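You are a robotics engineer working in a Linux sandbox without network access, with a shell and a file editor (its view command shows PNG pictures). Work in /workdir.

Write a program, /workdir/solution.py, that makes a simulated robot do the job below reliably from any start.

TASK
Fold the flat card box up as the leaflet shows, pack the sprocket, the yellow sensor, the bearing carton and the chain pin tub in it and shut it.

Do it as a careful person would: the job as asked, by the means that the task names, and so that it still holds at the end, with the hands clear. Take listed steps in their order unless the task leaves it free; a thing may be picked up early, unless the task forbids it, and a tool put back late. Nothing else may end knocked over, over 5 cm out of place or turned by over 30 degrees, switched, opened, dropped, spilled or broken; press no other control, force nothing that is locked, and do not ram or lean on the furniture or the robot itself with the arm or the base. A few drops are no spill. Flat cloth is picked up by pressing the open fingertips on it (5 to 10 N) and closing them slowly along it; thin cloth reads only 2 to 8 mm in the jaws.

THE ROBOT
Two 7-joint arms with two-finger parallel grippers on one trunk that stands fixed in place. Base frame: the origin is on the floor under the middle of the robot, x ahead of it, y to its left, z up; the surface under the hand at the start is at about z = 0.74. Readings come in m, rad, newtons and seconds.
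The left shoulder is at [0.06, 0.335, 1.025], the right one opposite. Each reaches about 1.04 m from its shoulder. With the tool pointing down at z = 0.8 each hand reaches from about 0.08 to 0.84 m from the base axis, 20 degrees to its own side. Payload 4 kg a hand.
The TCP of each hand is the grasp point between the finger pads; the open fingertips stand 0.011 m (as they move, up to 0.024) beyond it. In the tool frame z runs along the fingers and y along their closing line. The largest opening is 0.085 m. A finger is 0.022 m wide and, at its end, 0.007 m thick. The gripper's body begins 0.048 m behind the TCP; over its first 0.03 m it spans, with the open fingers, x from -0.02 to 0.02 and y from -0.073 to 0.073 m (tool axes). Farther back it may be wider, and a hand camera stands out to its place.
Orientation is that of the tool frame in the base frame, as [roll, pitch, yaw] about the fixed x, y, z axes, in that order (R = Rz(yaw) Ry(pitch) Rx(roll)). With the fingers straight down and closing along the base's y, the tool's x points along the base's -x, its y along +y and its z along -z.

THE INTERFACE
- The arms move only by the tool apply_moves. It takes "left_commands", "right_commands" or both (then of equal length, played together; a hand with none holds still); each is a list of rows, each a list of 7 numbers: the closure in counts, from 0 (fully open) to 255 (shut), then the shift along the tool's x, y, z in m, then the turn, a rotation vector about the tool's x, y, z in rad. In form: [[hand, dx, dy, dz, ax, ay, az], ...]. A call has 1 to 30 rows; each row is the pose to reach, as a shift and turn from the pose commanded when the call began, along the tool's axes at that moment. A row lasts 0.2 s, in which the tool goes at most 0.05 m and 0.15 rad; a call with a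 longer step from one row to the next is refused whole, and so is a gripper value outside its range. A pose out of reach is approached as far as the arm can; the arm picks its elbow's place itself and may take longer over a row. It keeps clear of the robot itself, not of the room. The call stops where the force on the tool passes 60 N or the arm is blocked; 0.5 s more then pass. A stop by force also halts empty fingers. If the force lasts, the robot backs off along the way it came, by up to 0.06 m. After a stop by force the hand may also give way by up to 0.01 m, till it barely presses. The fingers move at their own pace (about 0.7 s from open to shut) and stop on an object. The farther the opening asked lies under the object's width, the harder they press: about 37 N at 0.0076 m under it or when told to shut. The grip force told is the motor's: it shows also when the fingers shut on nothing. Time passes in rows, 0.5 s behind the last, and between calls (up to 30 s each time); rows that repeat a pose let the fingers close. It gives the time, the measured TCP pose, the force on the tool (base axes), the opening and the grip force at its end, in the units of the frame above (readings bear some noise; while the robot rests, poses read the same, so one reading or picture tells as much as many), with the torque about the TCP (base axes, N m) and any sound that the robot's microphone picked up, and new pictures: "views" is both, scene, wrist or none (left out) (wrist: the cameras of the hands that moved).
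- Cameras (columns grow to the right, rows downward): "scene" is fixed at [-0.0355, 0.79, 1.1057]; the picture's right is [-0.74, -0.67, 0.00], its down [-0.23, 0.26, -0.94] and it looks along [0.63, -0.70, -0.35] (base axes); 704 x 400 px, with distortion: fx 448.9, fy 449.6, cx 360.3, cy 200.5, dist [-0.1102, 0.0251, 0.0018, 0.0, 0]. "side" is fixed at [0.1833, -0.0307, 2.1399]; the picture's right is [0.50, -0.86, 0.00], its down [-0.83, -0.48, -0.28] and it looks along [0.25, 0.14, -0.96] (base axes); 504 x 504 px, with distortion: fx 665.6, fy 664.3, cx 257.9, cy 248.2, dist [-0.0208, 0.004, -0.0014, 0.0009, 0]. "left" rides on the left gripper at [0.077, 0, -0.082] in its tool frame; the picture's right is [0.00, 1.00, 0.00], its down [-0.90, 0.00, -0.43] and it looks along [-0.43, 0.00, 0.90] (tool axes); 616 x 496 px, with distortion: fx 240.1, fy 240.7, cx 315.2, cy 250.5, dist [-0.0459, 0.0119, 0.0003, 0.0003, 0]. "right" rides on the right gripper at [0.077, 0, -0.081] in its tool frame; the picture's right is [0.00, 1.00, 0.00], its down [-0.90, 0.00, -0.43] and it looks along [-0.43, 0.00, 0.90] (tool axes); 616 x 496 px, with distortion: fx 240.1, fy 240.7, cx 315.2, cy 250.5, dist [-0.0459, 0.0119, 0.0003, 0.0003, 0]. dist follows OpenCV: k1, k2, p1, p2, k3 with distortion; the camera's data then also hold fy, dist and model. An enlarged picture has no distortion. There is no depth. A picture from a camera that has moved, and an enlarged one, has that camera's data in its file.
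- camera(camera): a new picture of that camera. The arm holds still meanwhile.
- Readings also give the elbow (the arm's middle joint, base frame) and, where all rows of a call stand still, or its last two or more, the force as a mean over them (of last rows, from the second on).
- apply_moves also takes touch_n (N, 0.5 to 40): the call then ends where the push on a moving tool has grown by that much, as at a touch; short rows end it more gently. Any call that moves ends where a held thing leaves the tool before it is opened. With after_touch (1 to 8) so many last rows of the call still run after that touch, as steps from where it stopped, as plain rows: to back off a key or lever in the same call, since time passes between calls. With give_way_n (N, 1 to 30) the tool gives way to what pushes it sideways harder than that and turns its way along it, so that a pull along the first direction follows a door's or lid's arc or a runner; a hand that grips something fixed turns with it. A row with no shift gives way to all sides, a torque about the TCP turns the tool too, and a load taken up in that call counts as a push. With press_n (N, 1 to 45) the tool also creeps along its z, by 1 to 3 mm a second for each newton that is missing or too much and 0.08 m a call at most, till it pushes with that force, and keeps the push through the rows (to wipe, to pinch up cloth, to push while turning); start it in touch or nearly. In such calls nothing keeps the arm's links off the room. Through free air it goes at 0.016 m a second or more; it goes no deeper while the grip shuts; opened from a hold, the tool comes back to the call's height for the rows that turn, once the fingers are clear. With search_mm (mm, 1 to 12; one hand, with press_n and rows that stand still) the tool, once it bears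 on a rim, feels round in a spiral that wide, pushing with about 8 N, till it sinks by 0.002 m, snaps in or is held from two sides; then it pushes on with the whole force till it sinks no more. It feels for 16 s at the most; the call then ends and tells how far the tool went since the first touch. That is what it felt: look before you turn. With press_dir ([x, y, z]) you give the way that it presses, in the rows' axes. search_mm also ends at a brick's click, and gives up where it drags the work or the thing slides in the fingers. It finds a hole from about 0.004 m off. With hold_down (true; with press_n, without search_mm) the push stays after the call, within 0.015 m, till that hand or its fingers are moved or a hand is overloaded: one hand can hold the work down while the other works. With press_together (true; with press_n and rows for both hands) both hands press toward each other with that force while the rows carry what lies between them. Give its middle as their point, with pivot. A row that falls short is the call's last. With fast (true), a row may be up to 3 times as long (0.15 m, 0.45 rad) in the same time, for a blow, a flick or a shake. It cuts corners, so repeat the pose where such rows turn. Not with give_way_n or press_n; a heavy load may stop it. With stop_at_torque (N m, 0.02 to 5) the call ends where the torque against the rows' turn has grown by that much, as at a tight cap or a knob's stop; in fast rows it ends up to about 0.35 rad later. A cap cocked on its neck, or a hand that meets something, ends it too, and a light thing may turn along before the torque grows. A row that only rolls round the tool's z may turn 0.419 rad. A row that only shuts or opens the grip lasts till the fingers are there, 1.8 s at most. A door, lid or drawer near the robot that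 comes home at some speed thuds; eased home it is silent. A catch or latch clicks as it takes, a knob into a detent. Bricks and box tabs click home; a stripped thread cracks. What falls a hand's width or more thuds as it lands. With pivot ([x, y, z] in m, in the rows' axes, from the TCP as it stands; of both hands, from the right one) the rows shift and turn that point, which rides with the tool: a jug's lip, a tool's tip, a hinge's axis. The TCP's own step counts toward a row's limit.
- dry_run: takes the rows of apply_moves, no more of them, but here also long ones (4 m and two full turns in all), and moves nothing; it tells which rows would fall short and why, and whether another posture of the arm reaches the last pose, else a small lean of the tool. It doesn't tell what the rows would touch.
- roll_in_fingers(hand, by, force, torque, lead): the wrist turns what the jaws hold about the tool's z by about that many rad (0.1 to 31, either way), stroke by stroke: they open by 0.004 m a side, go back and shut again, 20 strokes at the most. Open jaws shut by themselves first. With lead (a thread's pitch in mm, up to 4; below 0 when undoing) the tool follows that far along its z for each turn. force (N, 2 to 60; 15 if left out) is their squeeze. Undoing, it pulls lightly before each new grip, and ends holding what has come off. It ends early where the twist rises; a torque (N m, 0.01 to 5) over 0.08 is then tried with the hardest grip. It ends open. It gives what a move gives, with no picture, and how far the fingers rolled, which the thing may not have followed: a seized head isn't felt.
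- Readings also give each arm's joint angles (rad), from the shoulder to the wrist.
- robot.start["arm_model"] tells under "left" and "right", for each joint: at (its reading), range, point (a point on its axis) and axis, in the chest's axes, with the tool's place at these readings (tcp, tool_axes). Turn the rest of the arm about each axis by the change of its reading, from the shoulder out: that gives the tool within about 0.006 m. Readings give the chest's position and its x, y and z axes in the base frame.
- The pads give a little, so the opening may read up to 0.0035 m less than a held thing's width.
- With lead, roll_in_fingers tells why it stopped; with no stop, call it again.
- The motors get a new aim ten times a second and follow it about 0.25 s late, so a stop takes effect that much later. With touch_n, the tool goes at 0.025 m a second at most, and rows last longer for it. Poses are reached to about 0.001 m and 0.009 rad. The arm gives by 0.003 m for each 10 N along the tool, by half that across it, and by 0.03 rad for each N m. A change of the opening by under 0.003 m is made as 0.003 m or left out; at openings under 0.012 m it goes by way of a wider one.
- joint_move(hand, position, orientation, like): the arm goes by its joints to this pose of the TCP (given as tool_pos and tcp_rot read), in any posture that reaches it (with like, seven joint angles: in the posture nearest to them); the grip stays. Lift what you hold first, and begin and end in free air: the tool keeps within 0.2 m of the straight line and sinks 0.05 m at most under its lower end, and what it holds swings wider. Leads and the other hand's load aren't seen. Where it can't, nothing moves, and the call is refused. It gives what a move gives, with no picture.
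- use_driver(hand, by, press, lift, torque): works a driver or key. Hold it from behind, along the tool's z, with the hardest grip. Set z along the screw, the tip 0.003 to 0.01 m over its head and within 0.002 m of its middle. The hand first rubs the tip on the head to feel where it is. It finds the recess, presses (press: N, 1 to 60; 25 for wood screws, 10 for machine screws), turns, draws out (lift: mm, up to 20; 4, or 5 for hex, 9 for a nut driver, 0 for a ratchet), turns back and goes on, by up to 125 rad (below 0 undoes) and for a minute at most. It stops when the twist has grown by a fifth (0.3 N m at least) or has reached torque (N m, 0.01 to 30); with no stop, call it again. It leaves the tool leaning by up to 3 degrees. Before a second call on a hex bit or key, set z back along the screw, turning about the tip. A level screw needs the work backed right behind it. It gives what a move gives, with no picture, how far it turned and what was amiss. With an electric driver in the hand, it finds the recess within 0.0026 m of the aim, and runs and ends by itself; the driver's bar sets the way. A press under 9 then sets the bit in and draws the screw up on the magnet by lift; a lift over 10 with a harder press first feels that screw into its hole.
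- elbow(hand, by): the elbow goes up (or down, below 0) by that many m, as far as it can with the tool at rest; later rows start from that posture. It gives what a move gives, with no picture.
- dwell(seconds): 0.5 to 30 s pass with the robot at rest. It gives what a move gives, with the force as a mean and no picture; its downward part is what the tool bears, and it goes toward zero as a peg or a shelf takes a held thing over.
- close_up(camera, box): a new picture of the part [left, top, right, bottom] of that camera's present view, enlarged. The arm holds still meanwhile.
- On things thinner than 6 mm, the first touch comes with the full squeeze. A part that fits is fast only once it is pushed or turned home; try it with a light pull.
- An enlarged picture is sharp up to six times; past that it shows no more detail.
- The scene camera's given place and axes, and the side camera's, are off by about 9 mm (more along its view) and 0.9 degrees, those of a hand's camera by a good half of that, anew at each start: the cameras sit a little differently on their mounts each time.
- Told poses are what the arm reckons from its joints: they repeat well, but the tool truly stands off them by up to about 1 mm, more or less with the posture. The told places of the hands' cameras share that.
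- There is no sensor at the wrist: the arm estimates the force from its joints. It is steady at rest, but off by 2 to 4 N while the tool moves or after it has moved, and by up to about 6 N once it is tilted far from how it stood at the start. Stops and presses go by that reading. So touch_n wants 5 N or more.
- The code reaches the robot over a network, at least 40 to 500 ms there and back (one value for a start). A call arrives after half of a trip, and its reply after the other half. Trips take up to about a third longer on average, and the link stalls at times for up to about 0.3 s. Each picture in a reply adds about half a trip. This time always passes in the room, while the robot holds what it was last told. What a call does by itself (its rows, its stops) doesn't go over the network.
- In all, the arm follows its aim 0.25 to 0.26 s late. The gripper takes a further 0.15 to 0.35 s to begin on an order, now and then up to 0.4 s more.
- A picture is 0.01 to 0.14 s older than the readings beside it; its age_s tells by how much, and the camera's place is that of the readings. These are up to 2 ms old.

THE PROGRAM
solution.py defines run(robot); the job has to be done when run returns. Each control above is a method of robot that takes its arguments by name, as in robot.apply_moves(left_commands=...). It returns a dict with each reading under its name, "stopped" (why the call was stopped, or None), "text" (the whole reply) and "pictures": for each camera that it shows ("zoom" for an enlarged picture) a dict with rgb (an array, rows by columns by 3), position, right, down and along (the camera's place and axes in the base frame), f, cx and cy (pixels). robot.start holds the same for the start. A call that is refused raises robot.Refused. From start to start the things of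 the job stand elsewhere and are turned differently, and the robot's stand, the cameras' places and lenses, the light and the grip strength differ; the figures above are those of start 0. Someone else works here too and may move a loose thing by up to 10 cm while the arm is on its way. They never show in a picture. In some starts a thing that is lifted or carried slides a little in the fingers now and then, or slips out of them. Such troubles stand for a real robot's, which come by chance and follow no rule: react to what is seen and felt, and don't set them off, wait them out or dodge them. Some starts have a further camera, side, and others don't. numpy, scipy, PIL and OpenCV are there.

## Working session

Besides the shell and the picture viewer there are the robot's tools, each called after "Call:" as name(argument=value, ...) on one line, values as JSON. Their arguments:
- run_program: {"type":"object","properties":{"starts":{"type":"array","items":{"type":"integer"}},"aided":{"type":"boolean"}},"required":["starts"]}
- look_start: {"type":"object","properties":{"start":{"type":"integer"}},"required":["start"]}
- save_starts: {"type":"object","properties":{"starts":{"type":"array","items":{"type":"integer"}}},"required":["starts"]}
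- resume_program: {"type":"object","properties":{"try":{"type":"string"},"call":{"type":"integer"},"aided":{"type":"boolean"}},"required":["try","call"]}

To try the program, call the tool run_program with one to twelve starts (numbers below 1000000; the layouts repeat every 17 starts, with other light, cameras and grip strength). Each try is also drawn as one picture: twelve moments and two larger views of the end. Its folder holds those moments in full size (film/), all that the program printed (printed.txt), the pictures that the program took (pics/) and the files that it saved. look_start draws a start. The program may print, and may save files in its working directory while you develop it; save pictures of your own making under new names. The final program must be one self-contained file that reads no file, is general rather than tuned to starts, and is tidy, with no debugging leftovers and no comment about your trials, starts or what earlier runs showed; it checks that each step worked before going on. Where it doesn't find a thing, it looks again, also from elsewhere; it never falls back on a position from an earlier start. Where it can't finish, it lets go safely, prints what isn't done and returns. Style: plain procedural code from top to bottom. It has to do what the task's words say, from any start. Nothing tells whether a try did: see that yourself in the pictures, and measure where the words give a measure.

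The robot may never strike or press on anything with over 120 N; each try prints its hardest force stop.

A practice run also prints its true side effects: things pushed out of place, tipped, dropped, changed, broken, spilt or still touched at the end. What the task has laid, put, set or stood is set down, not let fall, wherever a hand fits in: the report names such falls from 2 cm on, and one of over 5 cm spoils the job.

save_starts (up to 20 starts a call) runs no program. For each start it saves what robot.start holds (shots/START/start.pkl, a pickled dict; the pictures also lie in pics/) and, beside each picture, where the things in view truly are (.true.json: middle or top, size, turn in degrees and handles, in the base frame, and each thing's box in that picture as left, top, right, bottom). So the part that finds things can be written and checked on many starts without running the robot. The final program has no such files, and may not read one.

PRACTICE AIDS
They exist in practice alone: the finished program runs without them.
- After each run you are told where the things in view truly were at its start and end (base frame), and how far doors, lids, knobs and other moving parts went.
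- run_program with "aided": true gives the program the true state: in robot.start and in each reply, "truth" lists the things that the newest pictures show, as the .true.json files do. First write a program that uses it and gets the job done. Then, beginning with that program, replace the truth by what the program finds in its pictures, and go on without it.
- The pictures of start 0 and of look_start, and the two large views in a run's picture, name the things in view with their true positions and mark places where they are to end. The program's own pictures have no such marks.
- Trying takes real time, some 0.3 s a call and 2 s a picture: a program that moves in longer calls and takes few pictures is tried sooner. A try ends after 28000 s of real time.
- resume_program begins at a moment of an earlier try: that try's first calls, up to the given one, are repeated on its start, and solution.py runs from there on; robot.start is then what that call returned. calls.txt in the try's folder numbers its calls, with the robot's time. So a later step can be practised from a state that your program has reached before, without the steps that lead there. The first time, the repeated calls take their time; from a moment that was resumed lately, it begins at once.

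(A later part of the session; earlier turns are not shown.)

View /workdir/tmp/m.png

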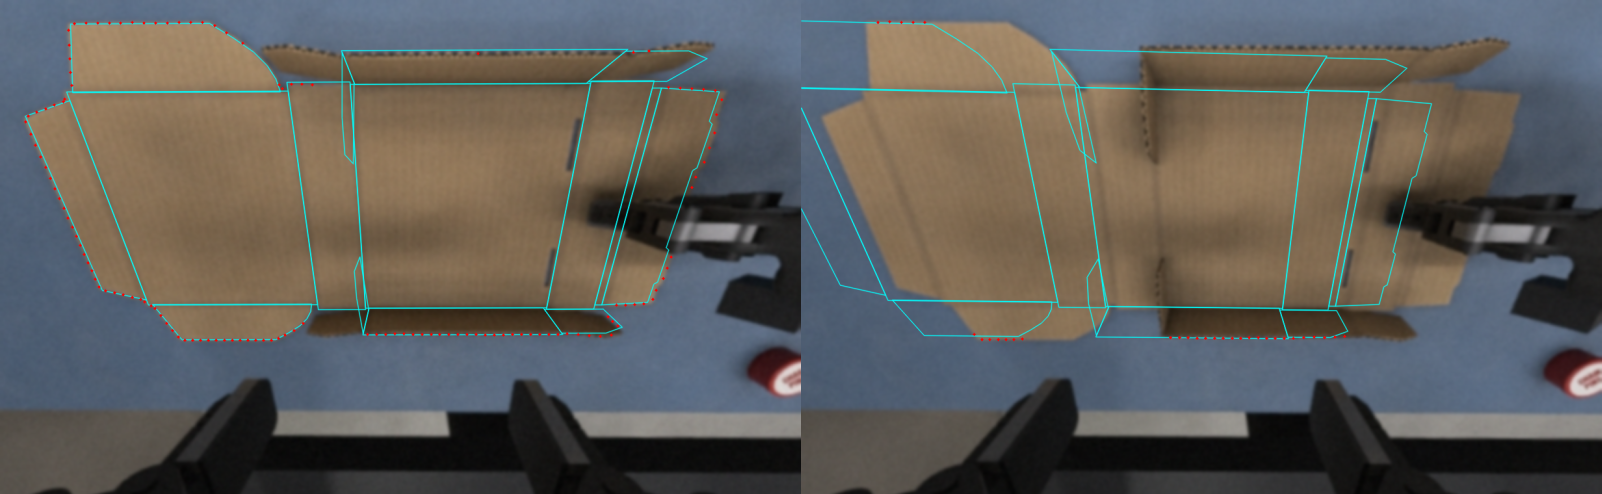

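```bash
cd /workdir && ls && cat mk && cat lg && cat dev/p1_arm.py
```

```text
__pycache__
dev
lg
log.txt
mk
mos
pics
runs
shots
solution.py
start0
tile
tmp
#!/usr/bin/env python3
# mk [run call] : dev build ; mk final
import sys,glob,pickle,py_compile
a=sys.argv[1:]
parts=sorted(glob.glob('/workdir/dev/p[0-9]_*.py'))
src=''.join(open(p).read() for p in parts)
if a!=['final']:
    src+=open('/workdir/dev/probe.py').read()
    if len(a)==2:
        f=open(f'/workdir/runs/{a[0]}/states.pkl','rb'); got=None
        try:
            while True:
                n,s=pickle.load(f)
                if n==int(a[1]): got=(n,s)
        except EOFError: pass
        assert got; src+='_RESUME = %r\n'%pickle.dumps(got)
    if a!=['probe']: src+=open('/workdir/dev/r1.py').read()
open('/workdir/solution.py','w').write(src); py_compile.compile('/workdir/solution.py',doraise=True); print('ok')
#!/bin/bash
cd /workdir; n=$(ls -d runs/* | tail -1 | cut -d/ -f2 | cut -d_ -f1); [ -n "$1" ] && n=$1; for d in runs/${n}*; do echo "== $d"; cat $d/log.txt | sed 's/\[ */[/g; s/  */ /g; s/\. / /g; s/\.\]/]/g; s/\.0\([],]\)/\1/g' | cut -c1-230; grep -v "^$" $d/printed.txt | tail -4 | cut -c1-200; done
"""Fold a flat card box, pack four parts in it and shut it.

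Lengths are in mm and angles in degrees. Places are given in the box's frame: its origin is on
the table under the middle of the box's floor, v points to the lid, u to the right of that and z up.
A pose is (place of the TCP, rotation matrix, opening of the jaws) in the robot's base frame.
"""
import re

import cv2
import numpy as np
from scipy.optimize import least_squares
from scipy.spatial.transform import Rotation

HANDS = ('left', 'right')
UP = np.array([0.0, 0.0, 1.0])
TABLE = 740.0
SHOULDER = {'left': np.array([60.0, 335.0, 1025.0]), 'right': np.array([60.0, -335.0, 1025.0])}
ARM_SPAN = (265, 690)   # nearest and farthest that the wrist is taken from the shoulder
HAND_LENGTH = 334       # from the wrist to the shut fingertips
OPEN = 85
CLEAR = 90              # height at which the fingertips pass over the walls

state = {}


# ---------------------------------------------------------------- geometry

def vec(*values):
    return np.array(values, float)


def sin(angle):
    return np.sin(np.radians(angle))


def cos(angle):
    return np.cos(np.radians(angle))


def heading(direction):
    return np.degrees(np.arctan2(direction[1], direction[0]))


def turn(axis, angle):
    return Rotation.from_rotvec(np.radians(angle) * np.asarray(axis, float)).as_matrix()


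def set_frame(x, y, yaw):
    state['frame'] = vec(x, y, yaw)


def axes():
    return turn(UP, state['frame'][2])


def to_base(place):
    return vec(*state['frame'][:2], TABLE) + np.asarray(place, float) @ axes().T


def to_box(place):
    return (np.asarray(place, float) - vec(*state['frame'][:2], TABLE)) @ axes()


def aim(spin=0.0, lean=0.0, toward=0.0):
    """Fingers down with the camera at heading `spin`, then leant so that the wrist goes to heading `toward`."""
    down = np.column_stack([[cos(spin), sin(spin), 0], [sin(spin), -cos(spin), 0], -UP])
    return turn([-sin(toward), cos(toward), 0], lean) @ down


def finger_length(opening):
    """How far the fingertips stand beyond the TCP."""
    return 24.0 - 0.935 * (56.94 - np.sqrt(57.15 ** 2 - (opening / 2 - 4.9) ** 2))


def tip(place, rotation, opening=0, pad=None):
    """The pose with the middle between the fingertips at `place`, or the tip of the pad that faces along `pad`."""
    side = 0 if pad is None else np.sign(rotation[:, 1] @ pad)
    offset = side * opening / 2 * rotation[:, 1] - finger_length(opening) * rotation[:, 2]
    return to_base(np.asarray(place, float) + offset), axes() @ rotation, opening


def reaching(hand, place, spin=0.0):
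    """An aim that leans toward or away from the hand's shoulder as far as it takes to reach `place`."""
    shoulder = to_box(SHOULDER[hand])
    for lean in sorted(range(-45, 46, 3), key=abs):
        rotation = aim(spin, lean, heading(shoulder - place))
        if ARM_SPAN[0] < np.linalg.norm(place - HAND_LENGTH * rotation[:, 2] - shoulder) < ARM_SPAN[1]:
            break
    return rotation


# ---------------------------------------------------------------- the arms

def call(control, **arguments):
    reply = getattr(state['robot'], control)(**arguments)
    if 'clock' in reply:
        state['reading'] = reply
    return reply


def gap(hand):
    return 1000 * state['reading'][hand + '_grip_width']


def measured(hand):
    reading = state['reading']
    return 1000 * vec(*reading[hand + '_tool_pos']), Rotation.from_euler('xyz', reading[hand + '_tcp_rot']).as_matrix()


def sync(hand):
    """Take the measured pose as the one from which the next rows count."""
    state[hand] = (*measured(hand), state[hand][2])


def fingertips(hand):
    place, rotation = measured(hand)
    return to_box(place + finger_length(state[hand][2]) * rotation[:, 2])


def shifted(hand, shift=(0, 0, 0), opening=None):
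    place, rotation, present = state[hand]
    return place + axes() @ vec(*shift), rotation, present if opening is None else opening


def lean_and_spin(hand, place, rotation):
    """Split a rotation so that the spin is counted from the arm's own heading and never winds the wrist up."""
    axis = np.cross(-UP, rotation[:, 2])
    lean = axis / max(np.linalg.norm(axis), 1e-9) * np.arctan2(np.linalg.norm(axis), -rotation[2, 2])
    spin = heading(Rotation.from_rotvec(-lean).apply(rotation[:, 0]))
    middle = heading(place - 300 * rotation[:, 2] - SHOULDER[hand])
    return lean, middle + (spin - middle + 180) % 360 - 180


def in_steps(hand, way, step):
    """Poses at most `step` and 8 degrees apart that take the fingertips straight through those of `way`."""
    start, poses = state[hand], []
    for end in way:
        (lean0, spin0), (lean1, spin1) = lean_and_spin(hand, *start[:2]), lean_and_spin(hand, *end[:2])
        tip0, tip1 = (pose[0] + 24 * pose[1][:, 2] for pose in (start, end))
        angle = np.hypot(np.degrees(np.linalg.norm(lean1 - lean0)), spin1 - spin0)
        count = max(1, int(np.ceil(max(np.linalg.norm(end[0] - start[0]) / step, angle / 7.8) - 1e-6)))
        for part in np.arange(1, count + 1) / count:
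            lean, spin = lean0 + (lean1 - lean0) * part, spin0 + (spin1 - spin0) * part
            rotation = Rotation.from_rotvec(lean).as_matrix() @ aim(spin)
            poses.append((tip0 + (tip1 - tip0) * part - 24 * rotation[:, 2], rotation, end[2]))
        start = end
    return poses


def play(poses, **options):
    """One call of apply_moves, with a list of poses for each hand that moves."""
    for hand in poses:
        start, frame, _ = state[hand]
        options[hand + '_commands'] = [
            [int(round(255 * (1 - min(opening, OPEN) / OPEN))), *(frame.T @ (place - start) / 1000).tolist(),
             *Rotation.from_matrix(frame.T @ rotation).as_rotvec().tolist()] for place, rotation, opening in poses[hand]]
    reply = call('apply_moves', views='none', **options)
    short = 'out of reach' in reply['text']
    for hand in poses:
        state[hand] = poses[hand][-1]
        if reply['stopped'] or short or 'press_n' in options:
            sync(hand)
    return reply


def move(hand, way, step=40, **options):
    """Take one hand through the poses of `way`. A stop ends the move only where a touch was asked for."""
    poses = in_steps(hand, way, step)
    while poses:
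        part, poses = poses[:30], poses[30:]
        reply = play({hand: part}, **options)
        stop = reply['stopped']
        if stop and 'held thing' in stop:
            row = int(re.search(r'row (\d+)', stop).group(1))
            poses = in_steps(hand, part[min(row, len(part) - 1):] + poses, 1.1 * step)
        elif stop and 'touch_n' in options:
            break
        elif stop or np.linalg.norm(state[hand][0] - part[-1][0]) > 15 and 'press_n' not in options:
            raise RuntimeError(f'the {hand} hand could not finish a move ({stop or "out of reach"})')
    return reply


def press(hand, force, direction, way, **options):
    """Follow `way` while the hand pushes along `direction`."""
    along = state[hand][1].T @ axes() @ direction
    return move(hand, way, press_n=force, press_dir=along.tolist(), **options)


def grip(hand, opening):
    move(hand, [shifted(hand, opening=opening)])


def wait(seconds):
    call('dwell', seconds=seconds)


def rise(hand, height=CLEAR):
    """Go straight up. A hand that has been pressing is aimed deeper than it stands, so this may take two moves."""
    for _ in range(2):
        lack = height - fingertips(hand)[2]
        if lack > 5:
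            move(hand, [shifted(hand, lack * UP)])
            sync(hand)


def get_ready():
    """Bring both arms into a posture from which the wrists can spin either way."""
    stands = {'left': ([0.42, 0.25, 1.0], [0.18, 0.2, -0.04, 1.79, 0.01, 1.15, -0.22]),
              'right': ([0.42, -0.2, 1.0], [0.3, 0.23, -0.06, 1.75, 0.01, 1.16, -0.36])}
    leftward = measured('left')[0][1] + measured('right')[0][1] > 0
    for hand in HANDS[::-1] if leftward else HANDS:
        call('joint_move', hand=hand, position=stands[hand][0], orientation=[np.pi, 0, 0], like=stands[hand][1])
        sync(hand)


def begin(robot):
    state.clear()
    state.update(robot=robot, reading=robot.start, mount={hand: np.zeros(6) for hand in HANDS}, angles={}, loose=set(), parts={})
    set_frame(0, 0, 0)
    for hand in HANDS:
        state[hand] = (*measured(hand), OPEN)
```

```bash
cd /workdir && cat dev/p2_see.py
```

```text
# ---------------------------------------------------------------- the box and the parts

CARD = 3.0


def mirrored(half):
    return half + [(-u, v) for u, v in half[::-1]]


def panels():
    """The blank as it lies flat: for each panel its parent, a point on its crease, the way out from there and its outline."""
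    found = {
        'floor': (None, (0, 0), (0, 1), mirrored([(91.5, 91.5), (91.5, -91.5)])),
        'front wall': ('floor', (0, -91.5), (0, -1), mirrored([(93, -91.5), (93, -139.3)])),
        'wall top': ('front wall', (0, -139.3), (0, -1), mirrored([(88.5, -139.3), (88.5, -146.3)])),
        'inner wall': ('wall top', (0, -146.3), (0, -1), mirrored(
            [(88.5, -146.3), (86, -191.5), (67, -191.5), (65, -194.5), (34, -194.5), (32, -191.5)])),
        'back wall': ('floor', (0, 91.5), (0, 1), mirrored([(93, 91.5), (93, 139.5)])),
        'lid': ('back wall', (0, 139.5), (0, 1), mirrored([(87.5, 139.5), (87.5, 310)])),
        'tuck': ('lid', (0, 310), (0, 1), mirrored([(82, 310), (72, 350)]))}
    for side, sign in (('near', -1), ('far', 1)):
        for name, parent, crease, out, outline in (
                ('side', 'floor', (91.5, 0), (1, 0), [(91.5, -88), (139.5, -88), (139.5, 88), (91.5, 88)]),
                ('front ear', side + ' side', (0, -88), (0, -1), [(94.5, -88), (137.5, -88), (137.5, -127), (128, -147), (94.5, -147)]),
                ('back ear', side + ' side', (0, 88), (0, 1), [(94.5, 88), (137.5, 88), (137.5, 123), (128, 143), (94.5, 143)]),
                ('wing', 'lid', (87, 0), (1, 0),
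                 [(87, 145.5), (95, 147.5), (103, 152.5), (111, 161), (119, 174), (127, 189), (127, 288.5), (87, 305.5)])):
            found[f'{side} {name}'] = (parent, (sign * crease[0], crease[1]), (sign * out[0], out[1]),
                                       [(sign * u, v) for u, v in outline])
    return {name: (parent, vec(*crease, CARD / 2), vec(*out, 0), np.array([(u, v, CARD / 2) for u, v in outline]))
            for name, (parent, crease, out, outline) in found.items()}


PANELS = panels()

# width, length and height of each part, and whether it is round
PARTS = {'sprocket': (52, 52, 24, True), 'yellow sensor': (32, 54, 21, False),
         'bearing carton': (52, 52, 20, False), 'chain pin tub': (48, 48, 27, True)}


def folded(angles):
    """The rotation and shift of each panel when the creases are bent by `angles`."""
    placed = {}
    for name, (parent, crease, out, _) in PANELS.items():
        rotation, shift = placed.get(parent, (np.eye(3), np.zeros(3)))
        bend = turn(np.cross(out, UP), angles[name]) if angles.get(name) else np.eye(3)
        placed[name] = rotation @ bend, shift + rotation @ (crease - bend @ crease)
    return placed


# ---------------------------------------------------------------- seeing

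def look(hand):
    """A picture from a hand's camera, free of distortion and with its colours taken relative to the table's."""
    picture = call('camera', camera=hand)['pictures'][hand]
    lens = np.array([[picture['f'], 0, picture['cx']], [0, picture.get('fy', picture['f']), picture['cy']], [0, 0, 1]])
    rgb = cv2.undistort(np.ascontiguousarray(picture['rgb']), lens, vec(*picture.get('dist', [0] * 5)))
    rgb = cv2.GaussianBlur(rgb.astype(np.float32), (0, 0), 0.8) + 4
    warmth = np.log(rgb[..., 0] / rgb[..., 2])
    lit = (rgb.mean(2) > 35) & (rgb[..., 1] < rgb[..., 2] * 1.2)
    bluest = lit & (warmth < np.percentile(warmth[lit], 10) + 0.15)
    return {'hand': hand, 'lens': lens, 'rgb': rgb / np.median(rgb[bluest], axis=0), 'place': 1000 * vec(*picture['position']),
            'axes': np.column_stack([picture['right'], picture['down'], picture['along']])}


def colours(rgb):
    """Masks of what the pixels show."""
    red, green, blue = np.moveaxis(np.log(np.maximum(rgb, 0.01)), -1, 0)
    warmth, tint, light = red - blue, green - (red + blue) / 2, rgb.mean(-1)
    return {'table': (abs(warmth) < 0.17) & (abs(tint) < 0.07) & (light > 0.3),
            'card': (abs(warmth - 0.8) < 0.18) & (abs(tint - 0.04) < 0.1) & (light > 0.25),
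            'yellow': (warmth > 0.9) & (tint > 0.17),
            'green': (warmth < 0.55) & (tint > 0.12) & (light > 0.25),
            'red': (warmth > 0.6) & (tint < -0.12),
            'cream': (abs(warmth - 0.5) < 0.12) & (abs(tint - 0.04) < 0.07) & (light > 1.1)}


def camera(view):
    """The camera's place and axes in the box's frame, with the error of its mount taken out."""
    mount = state['mount'][view['hand']]
    return to_box(view['place'] + view['axes'] @ mount[:3]), axes().T @ view['axes'] @ turn(mount[3:], 1)


def project(view, points):
    place, frame = camera(view)
    seen = (points - place) @ frame
    return (seen / np.maximum(seen[..., 2:], 10) @ view['lens'].T)[..., :2]


def sample(image, pixels):
    return cv2.remap(image, pixels.astype(np.float32), None, cv2.INTER_LINEAR)


def ground(xs, ys, height=0.0):
    """A level grid of places in the base frame, one row for each x, given in the box's frame."""
    x, y = np.meshgrid(xs, ys, indexing='ij')
    return to_box(np.stack([x, y, np.full(x.shape, TABLE + height)], axis=-1))


def silhouette(view, angles):
    """The pixels that the box covers when its creases are bent by `angles`."""
    covered = np.zeros(view['rgb'].shape[:2], np.uint8)
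    for name, (rotation, shift) in folded(angles).items():
        for face in (-CARD / 2, CARD / 2):
            pixels = project(view, (PANELS[name][3] + face * UP) @ rotation.T + shift)
            cv2.fillPoly(covered, [np.round(16 * pixels).astype(np.int32)], 1, shift=4)
    return covered


def edge_points(view, span):
    """Points on the box's outline, each with the pixel up to `span` away where card is seen to meet table."""
    eye = camera(view)[0]
    covered = silhouette(view, state['angles']).astype(np.float32)
    offsets = np.arange(-span - 3, span + 3.1, 0.5)
    found = []
    for name, (rotation, shift) in folded(state['angles']).items():
        corners = PANELS[name][3]
        points, normals = [], []
        for start, end in zip(corners, np.roll(corners, -1, axis=0)):
            count = int(np.linalg.norm(end - start) / 8)
            normal = np.cross(end - start, UP) / np.linalg.norm(end - start)
            points += [start + (end - start) * (k + 0.5) / count for k in range(count)]
            normals += [normal * np.sign(normal @ (start - corners.mean(0)))] * count
        points, normals = np.array(points), np.array(normals)
        to_eye = (eye - shift) @ rotation - points
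        points[:, 2] += CARD / 2 * np.sign(to_eye[:, 2]) * ((to_eye * normals).sum(1) < 0)
        pixels, outer, ahead = (project(view, (points + step) @ rotation.T + shift) for step in (0, normals, np.cross(normals, UP)))
        across = (ahead - pixels)[:, ::-1] * [1, -1]
        across *= np.sign(((outer - pixels) * across).sum(1, keepdims=True)) / (np.linalg.norm(across, axis=1, keepdims=True) + 1e-9)
        profile = sample(view['rgb'], pixels[:, None] + offsets[:, None] * across[:, None])
        shows, warmth = colours(profile), profile[..., 0] - profile[..., 2]
        drop = (warmth[:, 4:-8] - warmth[:, 8:-4]) * (shows['card'][:, :-12] & shows['table'][:, 12:])
        best = drop.argmax(1)
        weight = drop ** 4 * (abs(np.arange(drop.shape[1]) - best[:, None]) < 4)
        offset = weight @ offsets[6:-6] / (weight.sum(1) + 1e-12)
        good = (drop.max(1) > 0.08) & (sample(covered, (pixels + 3 * across)[None])[0] == 0)
        if good.any():
            found.append((name, points[good], across[good], (pixels + offset[:, None] * across)[good]))
    return found


def fit(views, creases=(), spans=(8, 4, 3), mount=None):
    """Shift the box's model, bend the named creases and correct a camera's mount till the outline matches the pictures.

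    Returns how many points of the outline agree.
    """
    start = vec(*state['frame'], *(state['angles'].get(name, 0) for name in creases), *(state['mount'][mount] if mount else ()))
    doubt = vec(10, 10, 3, *[5] * len(creases), *([4, 4, 4, 0.5, 0.5, 0.5] if mount else ()))

    def misses(change, edges):
        values = start + change
        set_frame(*values[:3])
        state['angles'].update(zip(creases, values[3:]))
        if mount:
            state['mount'][mount] = values[-6:]
        placed = folded(state['angles'])
        return np.concatenate([change / doubt] + [
            ((project(view, points @ placed[name][0].T + placed[name][1]) - pixels) * across).sum(1)
            for view, (name, points, across, pixels) in edges])

    change = np.zeros(len(start))
    for span in spans:
        edges = [(view, edge) for view in views for edge in edge_points(view, span)]
        change = least_squares(misses, change, args=(edges,), x_scale=doubt, loss='cauchy', f_scale=span / 4, max_nfev=12).x
        agreeing = int((abs(misses(change, edges)[len(start):]) < 1.5).sum())
    return agreeing


def likeliest_angle(view, crease, angles):
    """The one of `angles` at which the box covers the most card and the least table in the picture."""
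    shows = colours(view['rgb'])
    gain = shows['card'].astype(np.float32) - shows['table']
    return float(max(angles, key=lambda angle: (gain * silhouette(view, {**state['angles'], crease: angle})).sum()))


def map_of(views, xs, ys):
    """How often each cell of a grid on the table is seen as card and as bare table."""
    seen = [colours(sample(view['rgb'], project(view, ground(xs, ys)))) for view in views]
    return sum(shows['card'] * 1 for shows in seen), sum(shows['table'] * 1 for shows in seen)


def find_box(views):
    """Search the whole table for the box, set the frame on it and tell whether it was found."""
    cell = 5
    xs, ys = np.arange(-200, 1300, cell), np.arange(-900, 1200, cell)
    card, table = map_of(views, xs, ys)
    gain = np.sign(card - table).astype(np.float32)
    outlines = [PANELS[name][3] @ rotation.T + shift for name, (rotation, shift) in folded(state['angles']).items()]
    matches = []
    for yaw in range(-180, 180, 3):
        shape = np.zeros((161, 161), np.uint8)
        for outline in outlines:
            cv2.fillPoly(shape, [np.round((outline @ turn(UP, yaw).T)[:, 1::-1] / cell + 80).astype(np.int32)], 1)
        template = 2.0 * shape - cv2.dilate(shape, np.ones((9, 9), np.uint8))
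        _, score, _, (column, row) = cv2.minMaxLoc(cv2.matchTemplate(gain, template.astype(np.float32), cv2.TM_CCORR))
        matches.append((score / abs(template).sum(), xs[row + 80], ys[column + 80], yaw))
    score, *frame = max(matches)
    set_frame(*frame)
    return score > 0.4 and fit(views, spans=(10, 6)) > 40


def misplaced(view):
    """Whether the picture shows table where the box should be."""
    covered = cv2.erode(silhouette(view, state['angles']), np.ones((5, 5), np.uint8))
    table = cv2.erode(colours(view['rgb'])['table'].astype(np.uint8), np.ones((5, 5), np.uint8))
    return (covered & table).sum() > 0.015 * covered.sum()


def find_parts(view):
    """The parts that stand free in a picture: for each its place in the base frame, its yaw and how slanted the view of it is."""
    eye = to_base(camera(view)[0])
    xs, ys = (np.arange(-450, 450, 1.5) + middle for middle in eye[:2])
    pixels = project(view, ground(xs, ys, 13))
    shows = colours(sample(view['rgb'], pixels))
    box = sample(cv2.dilate(silhouette(view, state['angles']), np.ones((9, 9), np.uint8)), pixels) > 0
    things = (~shows['table'] & ~(shows['card'] & box)).astype(np.uint8)
    things = cv2.morphologyEx(things, cv2.MORPH_OPEN, cv2.getStructuringElement(cv2.MORPH_ELLIPSE, (3, 3)))
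    found = {}
    for contour in cv2.findContours(things, cv2.RETR_LIST, cv2.CHAIN_APPROX_NONE)[0]:
        if not 1100 < cv2.contourArea(contour) * 1.5 ** 2 < 5200:
            continue
        blob = cv2.drawContours(np.zeros_like(things), [contour], 0, 1, -1)
        blob = cv2.morphologyEx(blob, cv2.MORPH_OPEN, np.ones((7, 7), np.uint8)) > 0
        if blob.sum() < 400:
            continue
        share = {colour: shows[colour][blob].mean() for colour in shows}
        name = ('yellow sensor' if share['yellow'] > 0.3 else 'chain pin tub' if share['red'] > 0.08 else
                'bearing carton' if share['green'] > 0.08 else 'sprocket' if share['cream'] > 0.2 else None)
        rows, columns = np.nonzero(blob)
        cells = np.column_stack([xs[rows], ys[columns]]).astype(np.float32)
        middle, sides, yaw = cv2.minAreaRect(cells)
        if name and max(sides) < 90:
            slant = np.linalg.norm(middle - eye[:2]) / (eye[2] - TABLE)
            found[name] = (vec(*middle, TABLE), yaw if sides[0] < sides[1] else yaw + 90, slant)
    return found
```

```bash
cd /workdir && cat dev/p3_table.py
```

```text
# ---------------------------------------------------------------- looking round

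TRIES = 4
XS, YS = np.arange(100, 1000, 5), np.arange(-700, 900, 5)


def overhead(x, y, height, spin=0, lean=0):
    """The pose of an open hand over a place given in the base frame."""
    return tip(to_box([x, y, TABLE + height]), axes().T @ aim(spin, lean, 180), OPEN)


def stand_aside(hand):
    rise(hand, 250 if state['angles'].get('back wall', 0) > 10 else CLEAR)
    move(hand, [overhead(400, 480 if hand == 'left' else -250, 250)])


def note_parts(views):
    """Keep the straightest sighting of each part and return the names of those seen."""
    sightings = sorted((item for view in views for item in find_parts(view).items()), key=lambda item: -item[1][2])
    state['parts'].update(sightings)
    return {name for name, _ in sightings}


def survey(hands, wanted):
    """Look over the table from above, and again from other places till the box and the wanted parts are found."""
    for hand in hands:
        stand_aside(hand)
    for shift in (0, 70, -70):
        views = []
        for x, lean in ((330, 0), (570, 10)):
            for hand in hands:
                y = (300 if hand == 'left' else -180) + shift
                move(hand, [overhead(x - shift / 2, y, 280 - abs(shift) / 2, lean=lean)])
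                views.append(look(hand))
        if (len(hands) == 1 or find_box(views)) and note_parts(views) >= set(wanted):
            return views
    raise RuntimeError('the box or a part cannot be found')


def calibrate(hand, views):
    """Find how a hand's camera sits on its mount, from pictures of the blank taken with the wrist spun both ways."""
    views = [view for view in views if view['hand'] == hand]
    middle = to_base([0, 70 if hand == 'left' else -10, 0])
    for spin, shift in ((0, (-40, 0)), (80, (0, -40)), (-75, (0, 50))):
        reach = middle[:2] + shift - SHOULDER[hand][:2]
        x, y = SHOULDER[hand][:2] + reach * min(1, 640 / np.linalg.norm(reach))
        move(hand, [overhead(x, y, 150, spin)])
        views.append(look(hand))
    state['mount'][hand] = np.zeros(6)
    return fit(views, spans=(14, 8, 4, 3), mount=hand) > 120 and not any(misplaced(view) for view in views)


def inspect(hand, v, *creases, height=205):
    """Look down on the box from over `v`, find where it stands and measure the named creases.

    Returns False if the box had gone elsewhere and had to be sought.
    """
    rise(hand)
    move(hand, [tip([-45, v, height], aim(), OPEN)])
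    view = look(hand)
    state['loose'] |= set(creases)
    for spans in ((8, 4), (4, 3)):
        for crease in creases:
            state['angles'][crease] = likeliest_angle(view, crease, range(0, 112, 4))
        agreeing = fit([view], sorted(state['loose']), spans)
    if agreeing > 20 and not misplaced(view):
        return True
    survey(HANDS, ())
    return False


def free_room(views):
    """For each cell of the table's map, how far it is from the table's edge and from things that are not of the job."""
    card, table = map_of(views, XS, YS)
    bare = cv2.morphologyEx((table > card).astype(np.uint8), cv2.MORPH_OPEN, np.ones((5, 5), np.uint8))
    labels = cv2.connectedComponents(bare)[1]
    largest = labels == np.bincount(labels[bare > 0]).argmax()
    top = cv2.fillConvexPoly(np.zeros_like(bare), cv2.convexHull(cv2.findNonZero(largest.astype(np.uint8))), 1)
    cells = ground(XS, YS)
    ours = over_blank(cells, 15)
    for place, _, _ in state['parts'].values():
        ours |= np.linalg.norm(cells - to_box(place), axis=-1) < 55
    free = cv2.morphologyEx(top & (bare | ours), cv2.MORPH_CLOSE, np.ones((5, 5), np.uint8))
    return 5 * cv2.distanceTransform(np.pad(free, 1), cv2.DIST_L2, 5)[1:-1, 1:-1]


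def over_blank(places, margin):
    """Whether places in the box's frame lie within `margin` of the rectangle round the flat blank."""
    return (abs(places[..., 0]) < 140 + margin) & (abs(places[..., 1] - 78) < 273 + margin)


# ---------------------------------------------------------------- moving the parts

def grasp_spin(name):
    """The spin of the hand that fits the part and keeps the fingers best clear of its neighbours and the walls."""
    width, length, _, is_round = PARTS[name]
    place, yaw, _ = state['parts'][name]
    place = to_box(place)
    period = 15 if is_round else 90 if width == length else 180
    spins = [spin for spin in (yaw - state['frame'][2] + 90) % period + np.arange(-360, 360, period) if -70 <= spin < 110]
    others = [to_box(other[0]) for other_name, other in state['parts'].items() if other_name != name]

    def merit(spin):
        fingers = [place + side * (width / 2 + 15) * vec(-sin(spin), cos(spin), 0) for side in (-1, 1)]
        room = [np.linalg.norm(finger - other) - 30 for finger in fingers for other in others]
        room += [abs(abs(finger).max() - 88) for finger in fingers if state['angles']]
        return min(*room, 20) - abs(spin) / 30

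    return max(spins, key=merit)


def grasp_pose(name, place, rotation, height, opening):
    """The pose in which the jaws, once they are on the part, hold it with its foot at `height` over `place`."""
    return (*tip([*place[:2], height + 5], rotation, PARTS[name][0])[:2], opening)


def pick(name, height):
    """Take a part from wherever it is now and lift it to `height`. Tells whether the right hand holds it."""
    hand, width = 'right', PARTS[name][0]
    for _ in range(2 * TRIES):
        place = to_box(state['parts'][name][0])
        rotation = reaching(hand, place, grasp_spin(name))
        rise(hand, 70)
        move(hand, [grasp_pose(name, place, rotation, 70, OPEN)])
        if name not in note_parts([look(hand)]):
            move(hand, [tip(place + [-40, 0, 190], reaching(hand, place + 190 * UP), OPEN)])
            if name not in note_parts([look(hand)]):
                survey([hand], [name])
        elif np.linalg.norm(to_box(state['parts'][name][0]) - place) < 10:
            break
    else:
        raise RuntimeError(f'the {name} cannot be found')
    place = to_box(state['parts'][name][0])
    rotation = reaching(hand, place, grasp_spin(name))
    floor = CARD * (abs(place).max() < 90)
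    move(hand, [grasp_pose(name, place, rotation, 33, width + 20)] * 2)
    if move(hand, [grasp_pose(name, place, rotation, floor, width + 20)], touch_n=8)['stopped']:
        return False
    grip(hand, 0)
    if holds(name):
        move(hand, [shifted(hand, height * UP)], step=25)
    return holds(name)


def holds(name):
    return abs(gap('right') - PARTS[name][0]) < 9


def carry(name, spot, spin, height, floor=0.0):
    """Move a part to `spot`, set it down by touch and look whether it stands there."""
    hand = 'right'
    rotation = reaching(hand, spot, spin)
    if pick(name, height):
        move(hand, [grasp_pose(name, spot, rotation, height, 0)], step=25)
        if holds(name):
            move(hand, [grasp_pose(name, spot, rotation, floor + 18, 0)], step=15)
            move(hand, [grasp_pose(name, spot, rotation, floor - 1, 0)], step=4, touch_n=7)
            state['parts'][name] = (to_base(spot), 0, 0)
    grip(hand, PARTS[name][0] + 9)
    rise(hand)
    move(hand, [tip(spot + [-50, 0, 150], reaching(hand, spot + 150 * UP), OPEN)])
    return name in note_parts([look(hand)]) and np.linalg.norm(to_box(state['parts'][name][0]) - spot) < 12


# ---------------------------------------------------------------- making room

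def room_at(room, places):
    return room[np.searchsorted(XS[:-1], places[..., 0]), np.searchsorted(YS[:-1], places[..., 1])]


def work_place(room):
    """Where the blank is to lie, square to the robot: on the table, off the leaflet and in reach of both hands."""
    middles = np.stack(np.meshgrid(np.arange(400, 600, 5), np.arange(0, 200, 5), [TABLE]), axis=-1).reshape(-1, 3)
    corners = [(-135, -147), (-135, 143), (-125, 290), (0, -200), (165, -147), (165, 0), (165, 143), (150, 235), (135, 290), (80, 350)]
    cramped = sum(np.maximum(0, 20 - room_at(room, middles + [u, v, 0])) for u, v in corners)
    too_near = ARM_SPAN[0] - 10 - np.linalg.norm(middles + [-146, 235, HAND_LENGTH] - SHOULDER['left'], axis=1)
    too_far = np.linalg.norm(middles + [120, -35, HAND_LENGTH] - SHOULDER['right'], axis=1) - ARM_SPAN[1]
    cost = cramped + 3 * np.maximum(0, np.maximum(too_near, too_far)) + np.linalg.norm(middles - [480, 130, TABLE], axis=1) / 10
    return vec(*middles[cost.argmin(), :2], 0)


def slide_path(goal):
    """The frames that the blank goes through: first a turn about its middle, then straight to `goal`."""
    middle, yaw = to_base([0, 78, 0])[:2], state['frame'][2]
    frames = [vec(*(middle - 78 * vec(-sin(angle), cos(angle))), angle) for angle in np.linspace(yaw, goal[2], 2 + int(abs(yaw - goal[2]) / 3))]
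    return frames + list(np.linspace(frames[-1], goal, 2 + int(np.linalg.norm(goal - frames[-1]) / 12)))


def in_the_way(places, goal, margin=0):
    """Whether parts at these places in the base frame would be met by the sliding blank or by the hands that fold it."""
    def within(frame, distance):
        return over_blank((places - vec(*frame[:2], TABLE)) @ turn(UP, frame[2]), distance + margin)

    return np.any([within(frame, 45) for frame in slide_path(goal)] + [within(goal, 75)], axis=0)


def clear_parts(room, goal):
    """Set the parts that are in the way aside, each on the nearest free spot."""
    cells = to_base(ground(XS, YS))
    reach = np.linalg.norm(cells[..., :2] - SHOULDER['right'][:2], axis=-1)
    for _ in range(len(PARTS) + TRIES):
        blocking = [name for name in PARTS if in_the_way(state['parts'][name][0], goal)]
        if not blocking:
            return
        name = min(blocking, key=lambda each: state['parts'][each][0][1])
        spacing = np.min([np.linalg.norm(cells - state['parts'][other][0], axis=-1) for other in PARTS if other != name], axis=0)
        cost = np.linalg.norm(cells - state['parts'][name][0], axis=-1) + 20 * np.maximum(0, 100 - spacing)
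        cost[(room < 55) | (reach < 290) | (reach > 660) | in_the_way(cells, goal, 20)] = np.inf
        if np.isinf(cost).all():
            raise RuntimeError(f'there is no free spot for the {name}')
        carry(name, to_box(cells.reshape(-1, 3)[cost.argmin()]), 0, 35)
    raise RuntimeError('the parts could not be cleared away from the blank')


def slide_blank(room, goal):
    """Press the two ends of the blank, where the table bears them, and slide it toward `goal`."""
    ends = {'left': [vec(u, v, 0) for v in (325, 290, 250, 200) for u in (0, 55, -55)],
            'right': [vec(u, v, 0) for v in (-160, -115, -60) for u in (0, 55, -55)]}
    touches = {}
    for hand in HANDS:
        spot = max(ends[hand], key=lambda end: min(20, room_at(room, to_base(end))))
        rotation = reaching(hand, spot)
        touches[hand] = spot + (11 * abs(rotation[2, 0]) + 6 * abs(rotation[2, 1]) - 3.5) * UP, rotation
        rise(hand)
        move(hand, [tip(spot + CLEAR * UP, rotation), tip(spot + 18 * UP, rotation)])
    for hand in HANDS:
        move(hand, [tip(*touches[hand])], step=5)
    poses = {hand: [] for hand in HANDS}
    for frame in slide_path(goal):
        set_frame(*frame)
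        for hand in HANDS:
            poses[hand].append(tip(*touches[hand]))
    for first in range(0, len(poses['left']), 30):
        if play({hand: poses[hand][first:first + 30] for hand in HANDS})['stopped']:
            break
    for hand in HANDS:
        rise(hand)


def make_room():
    """Find everything, clear the parts away from the blank and bring it to where both hands can work on it."""
    get_ready()
    for _ in range(TRIES):
        views = survey(HANDS, PARTS)
        stand_aside('right')
        seen = calibrate('left', views)
        stand_aside('left')
        if seen and calibrate('right', views):
            break
    else:
        raise RuntimeError('the blank cannot be measured')
    note_parts(views)
    room = free_room(views)
    goal = work_place(room)
    for _ in range(2 * TRIES):
        clear_parts(room, goal)
        if (abs(state['frame'] - goal) < (6, 12, 2)).all():
            return
        slide_blank(room, goal)
        inspect('right', -20)
    raise RuntimeError('the blank could not be slid into place')
```

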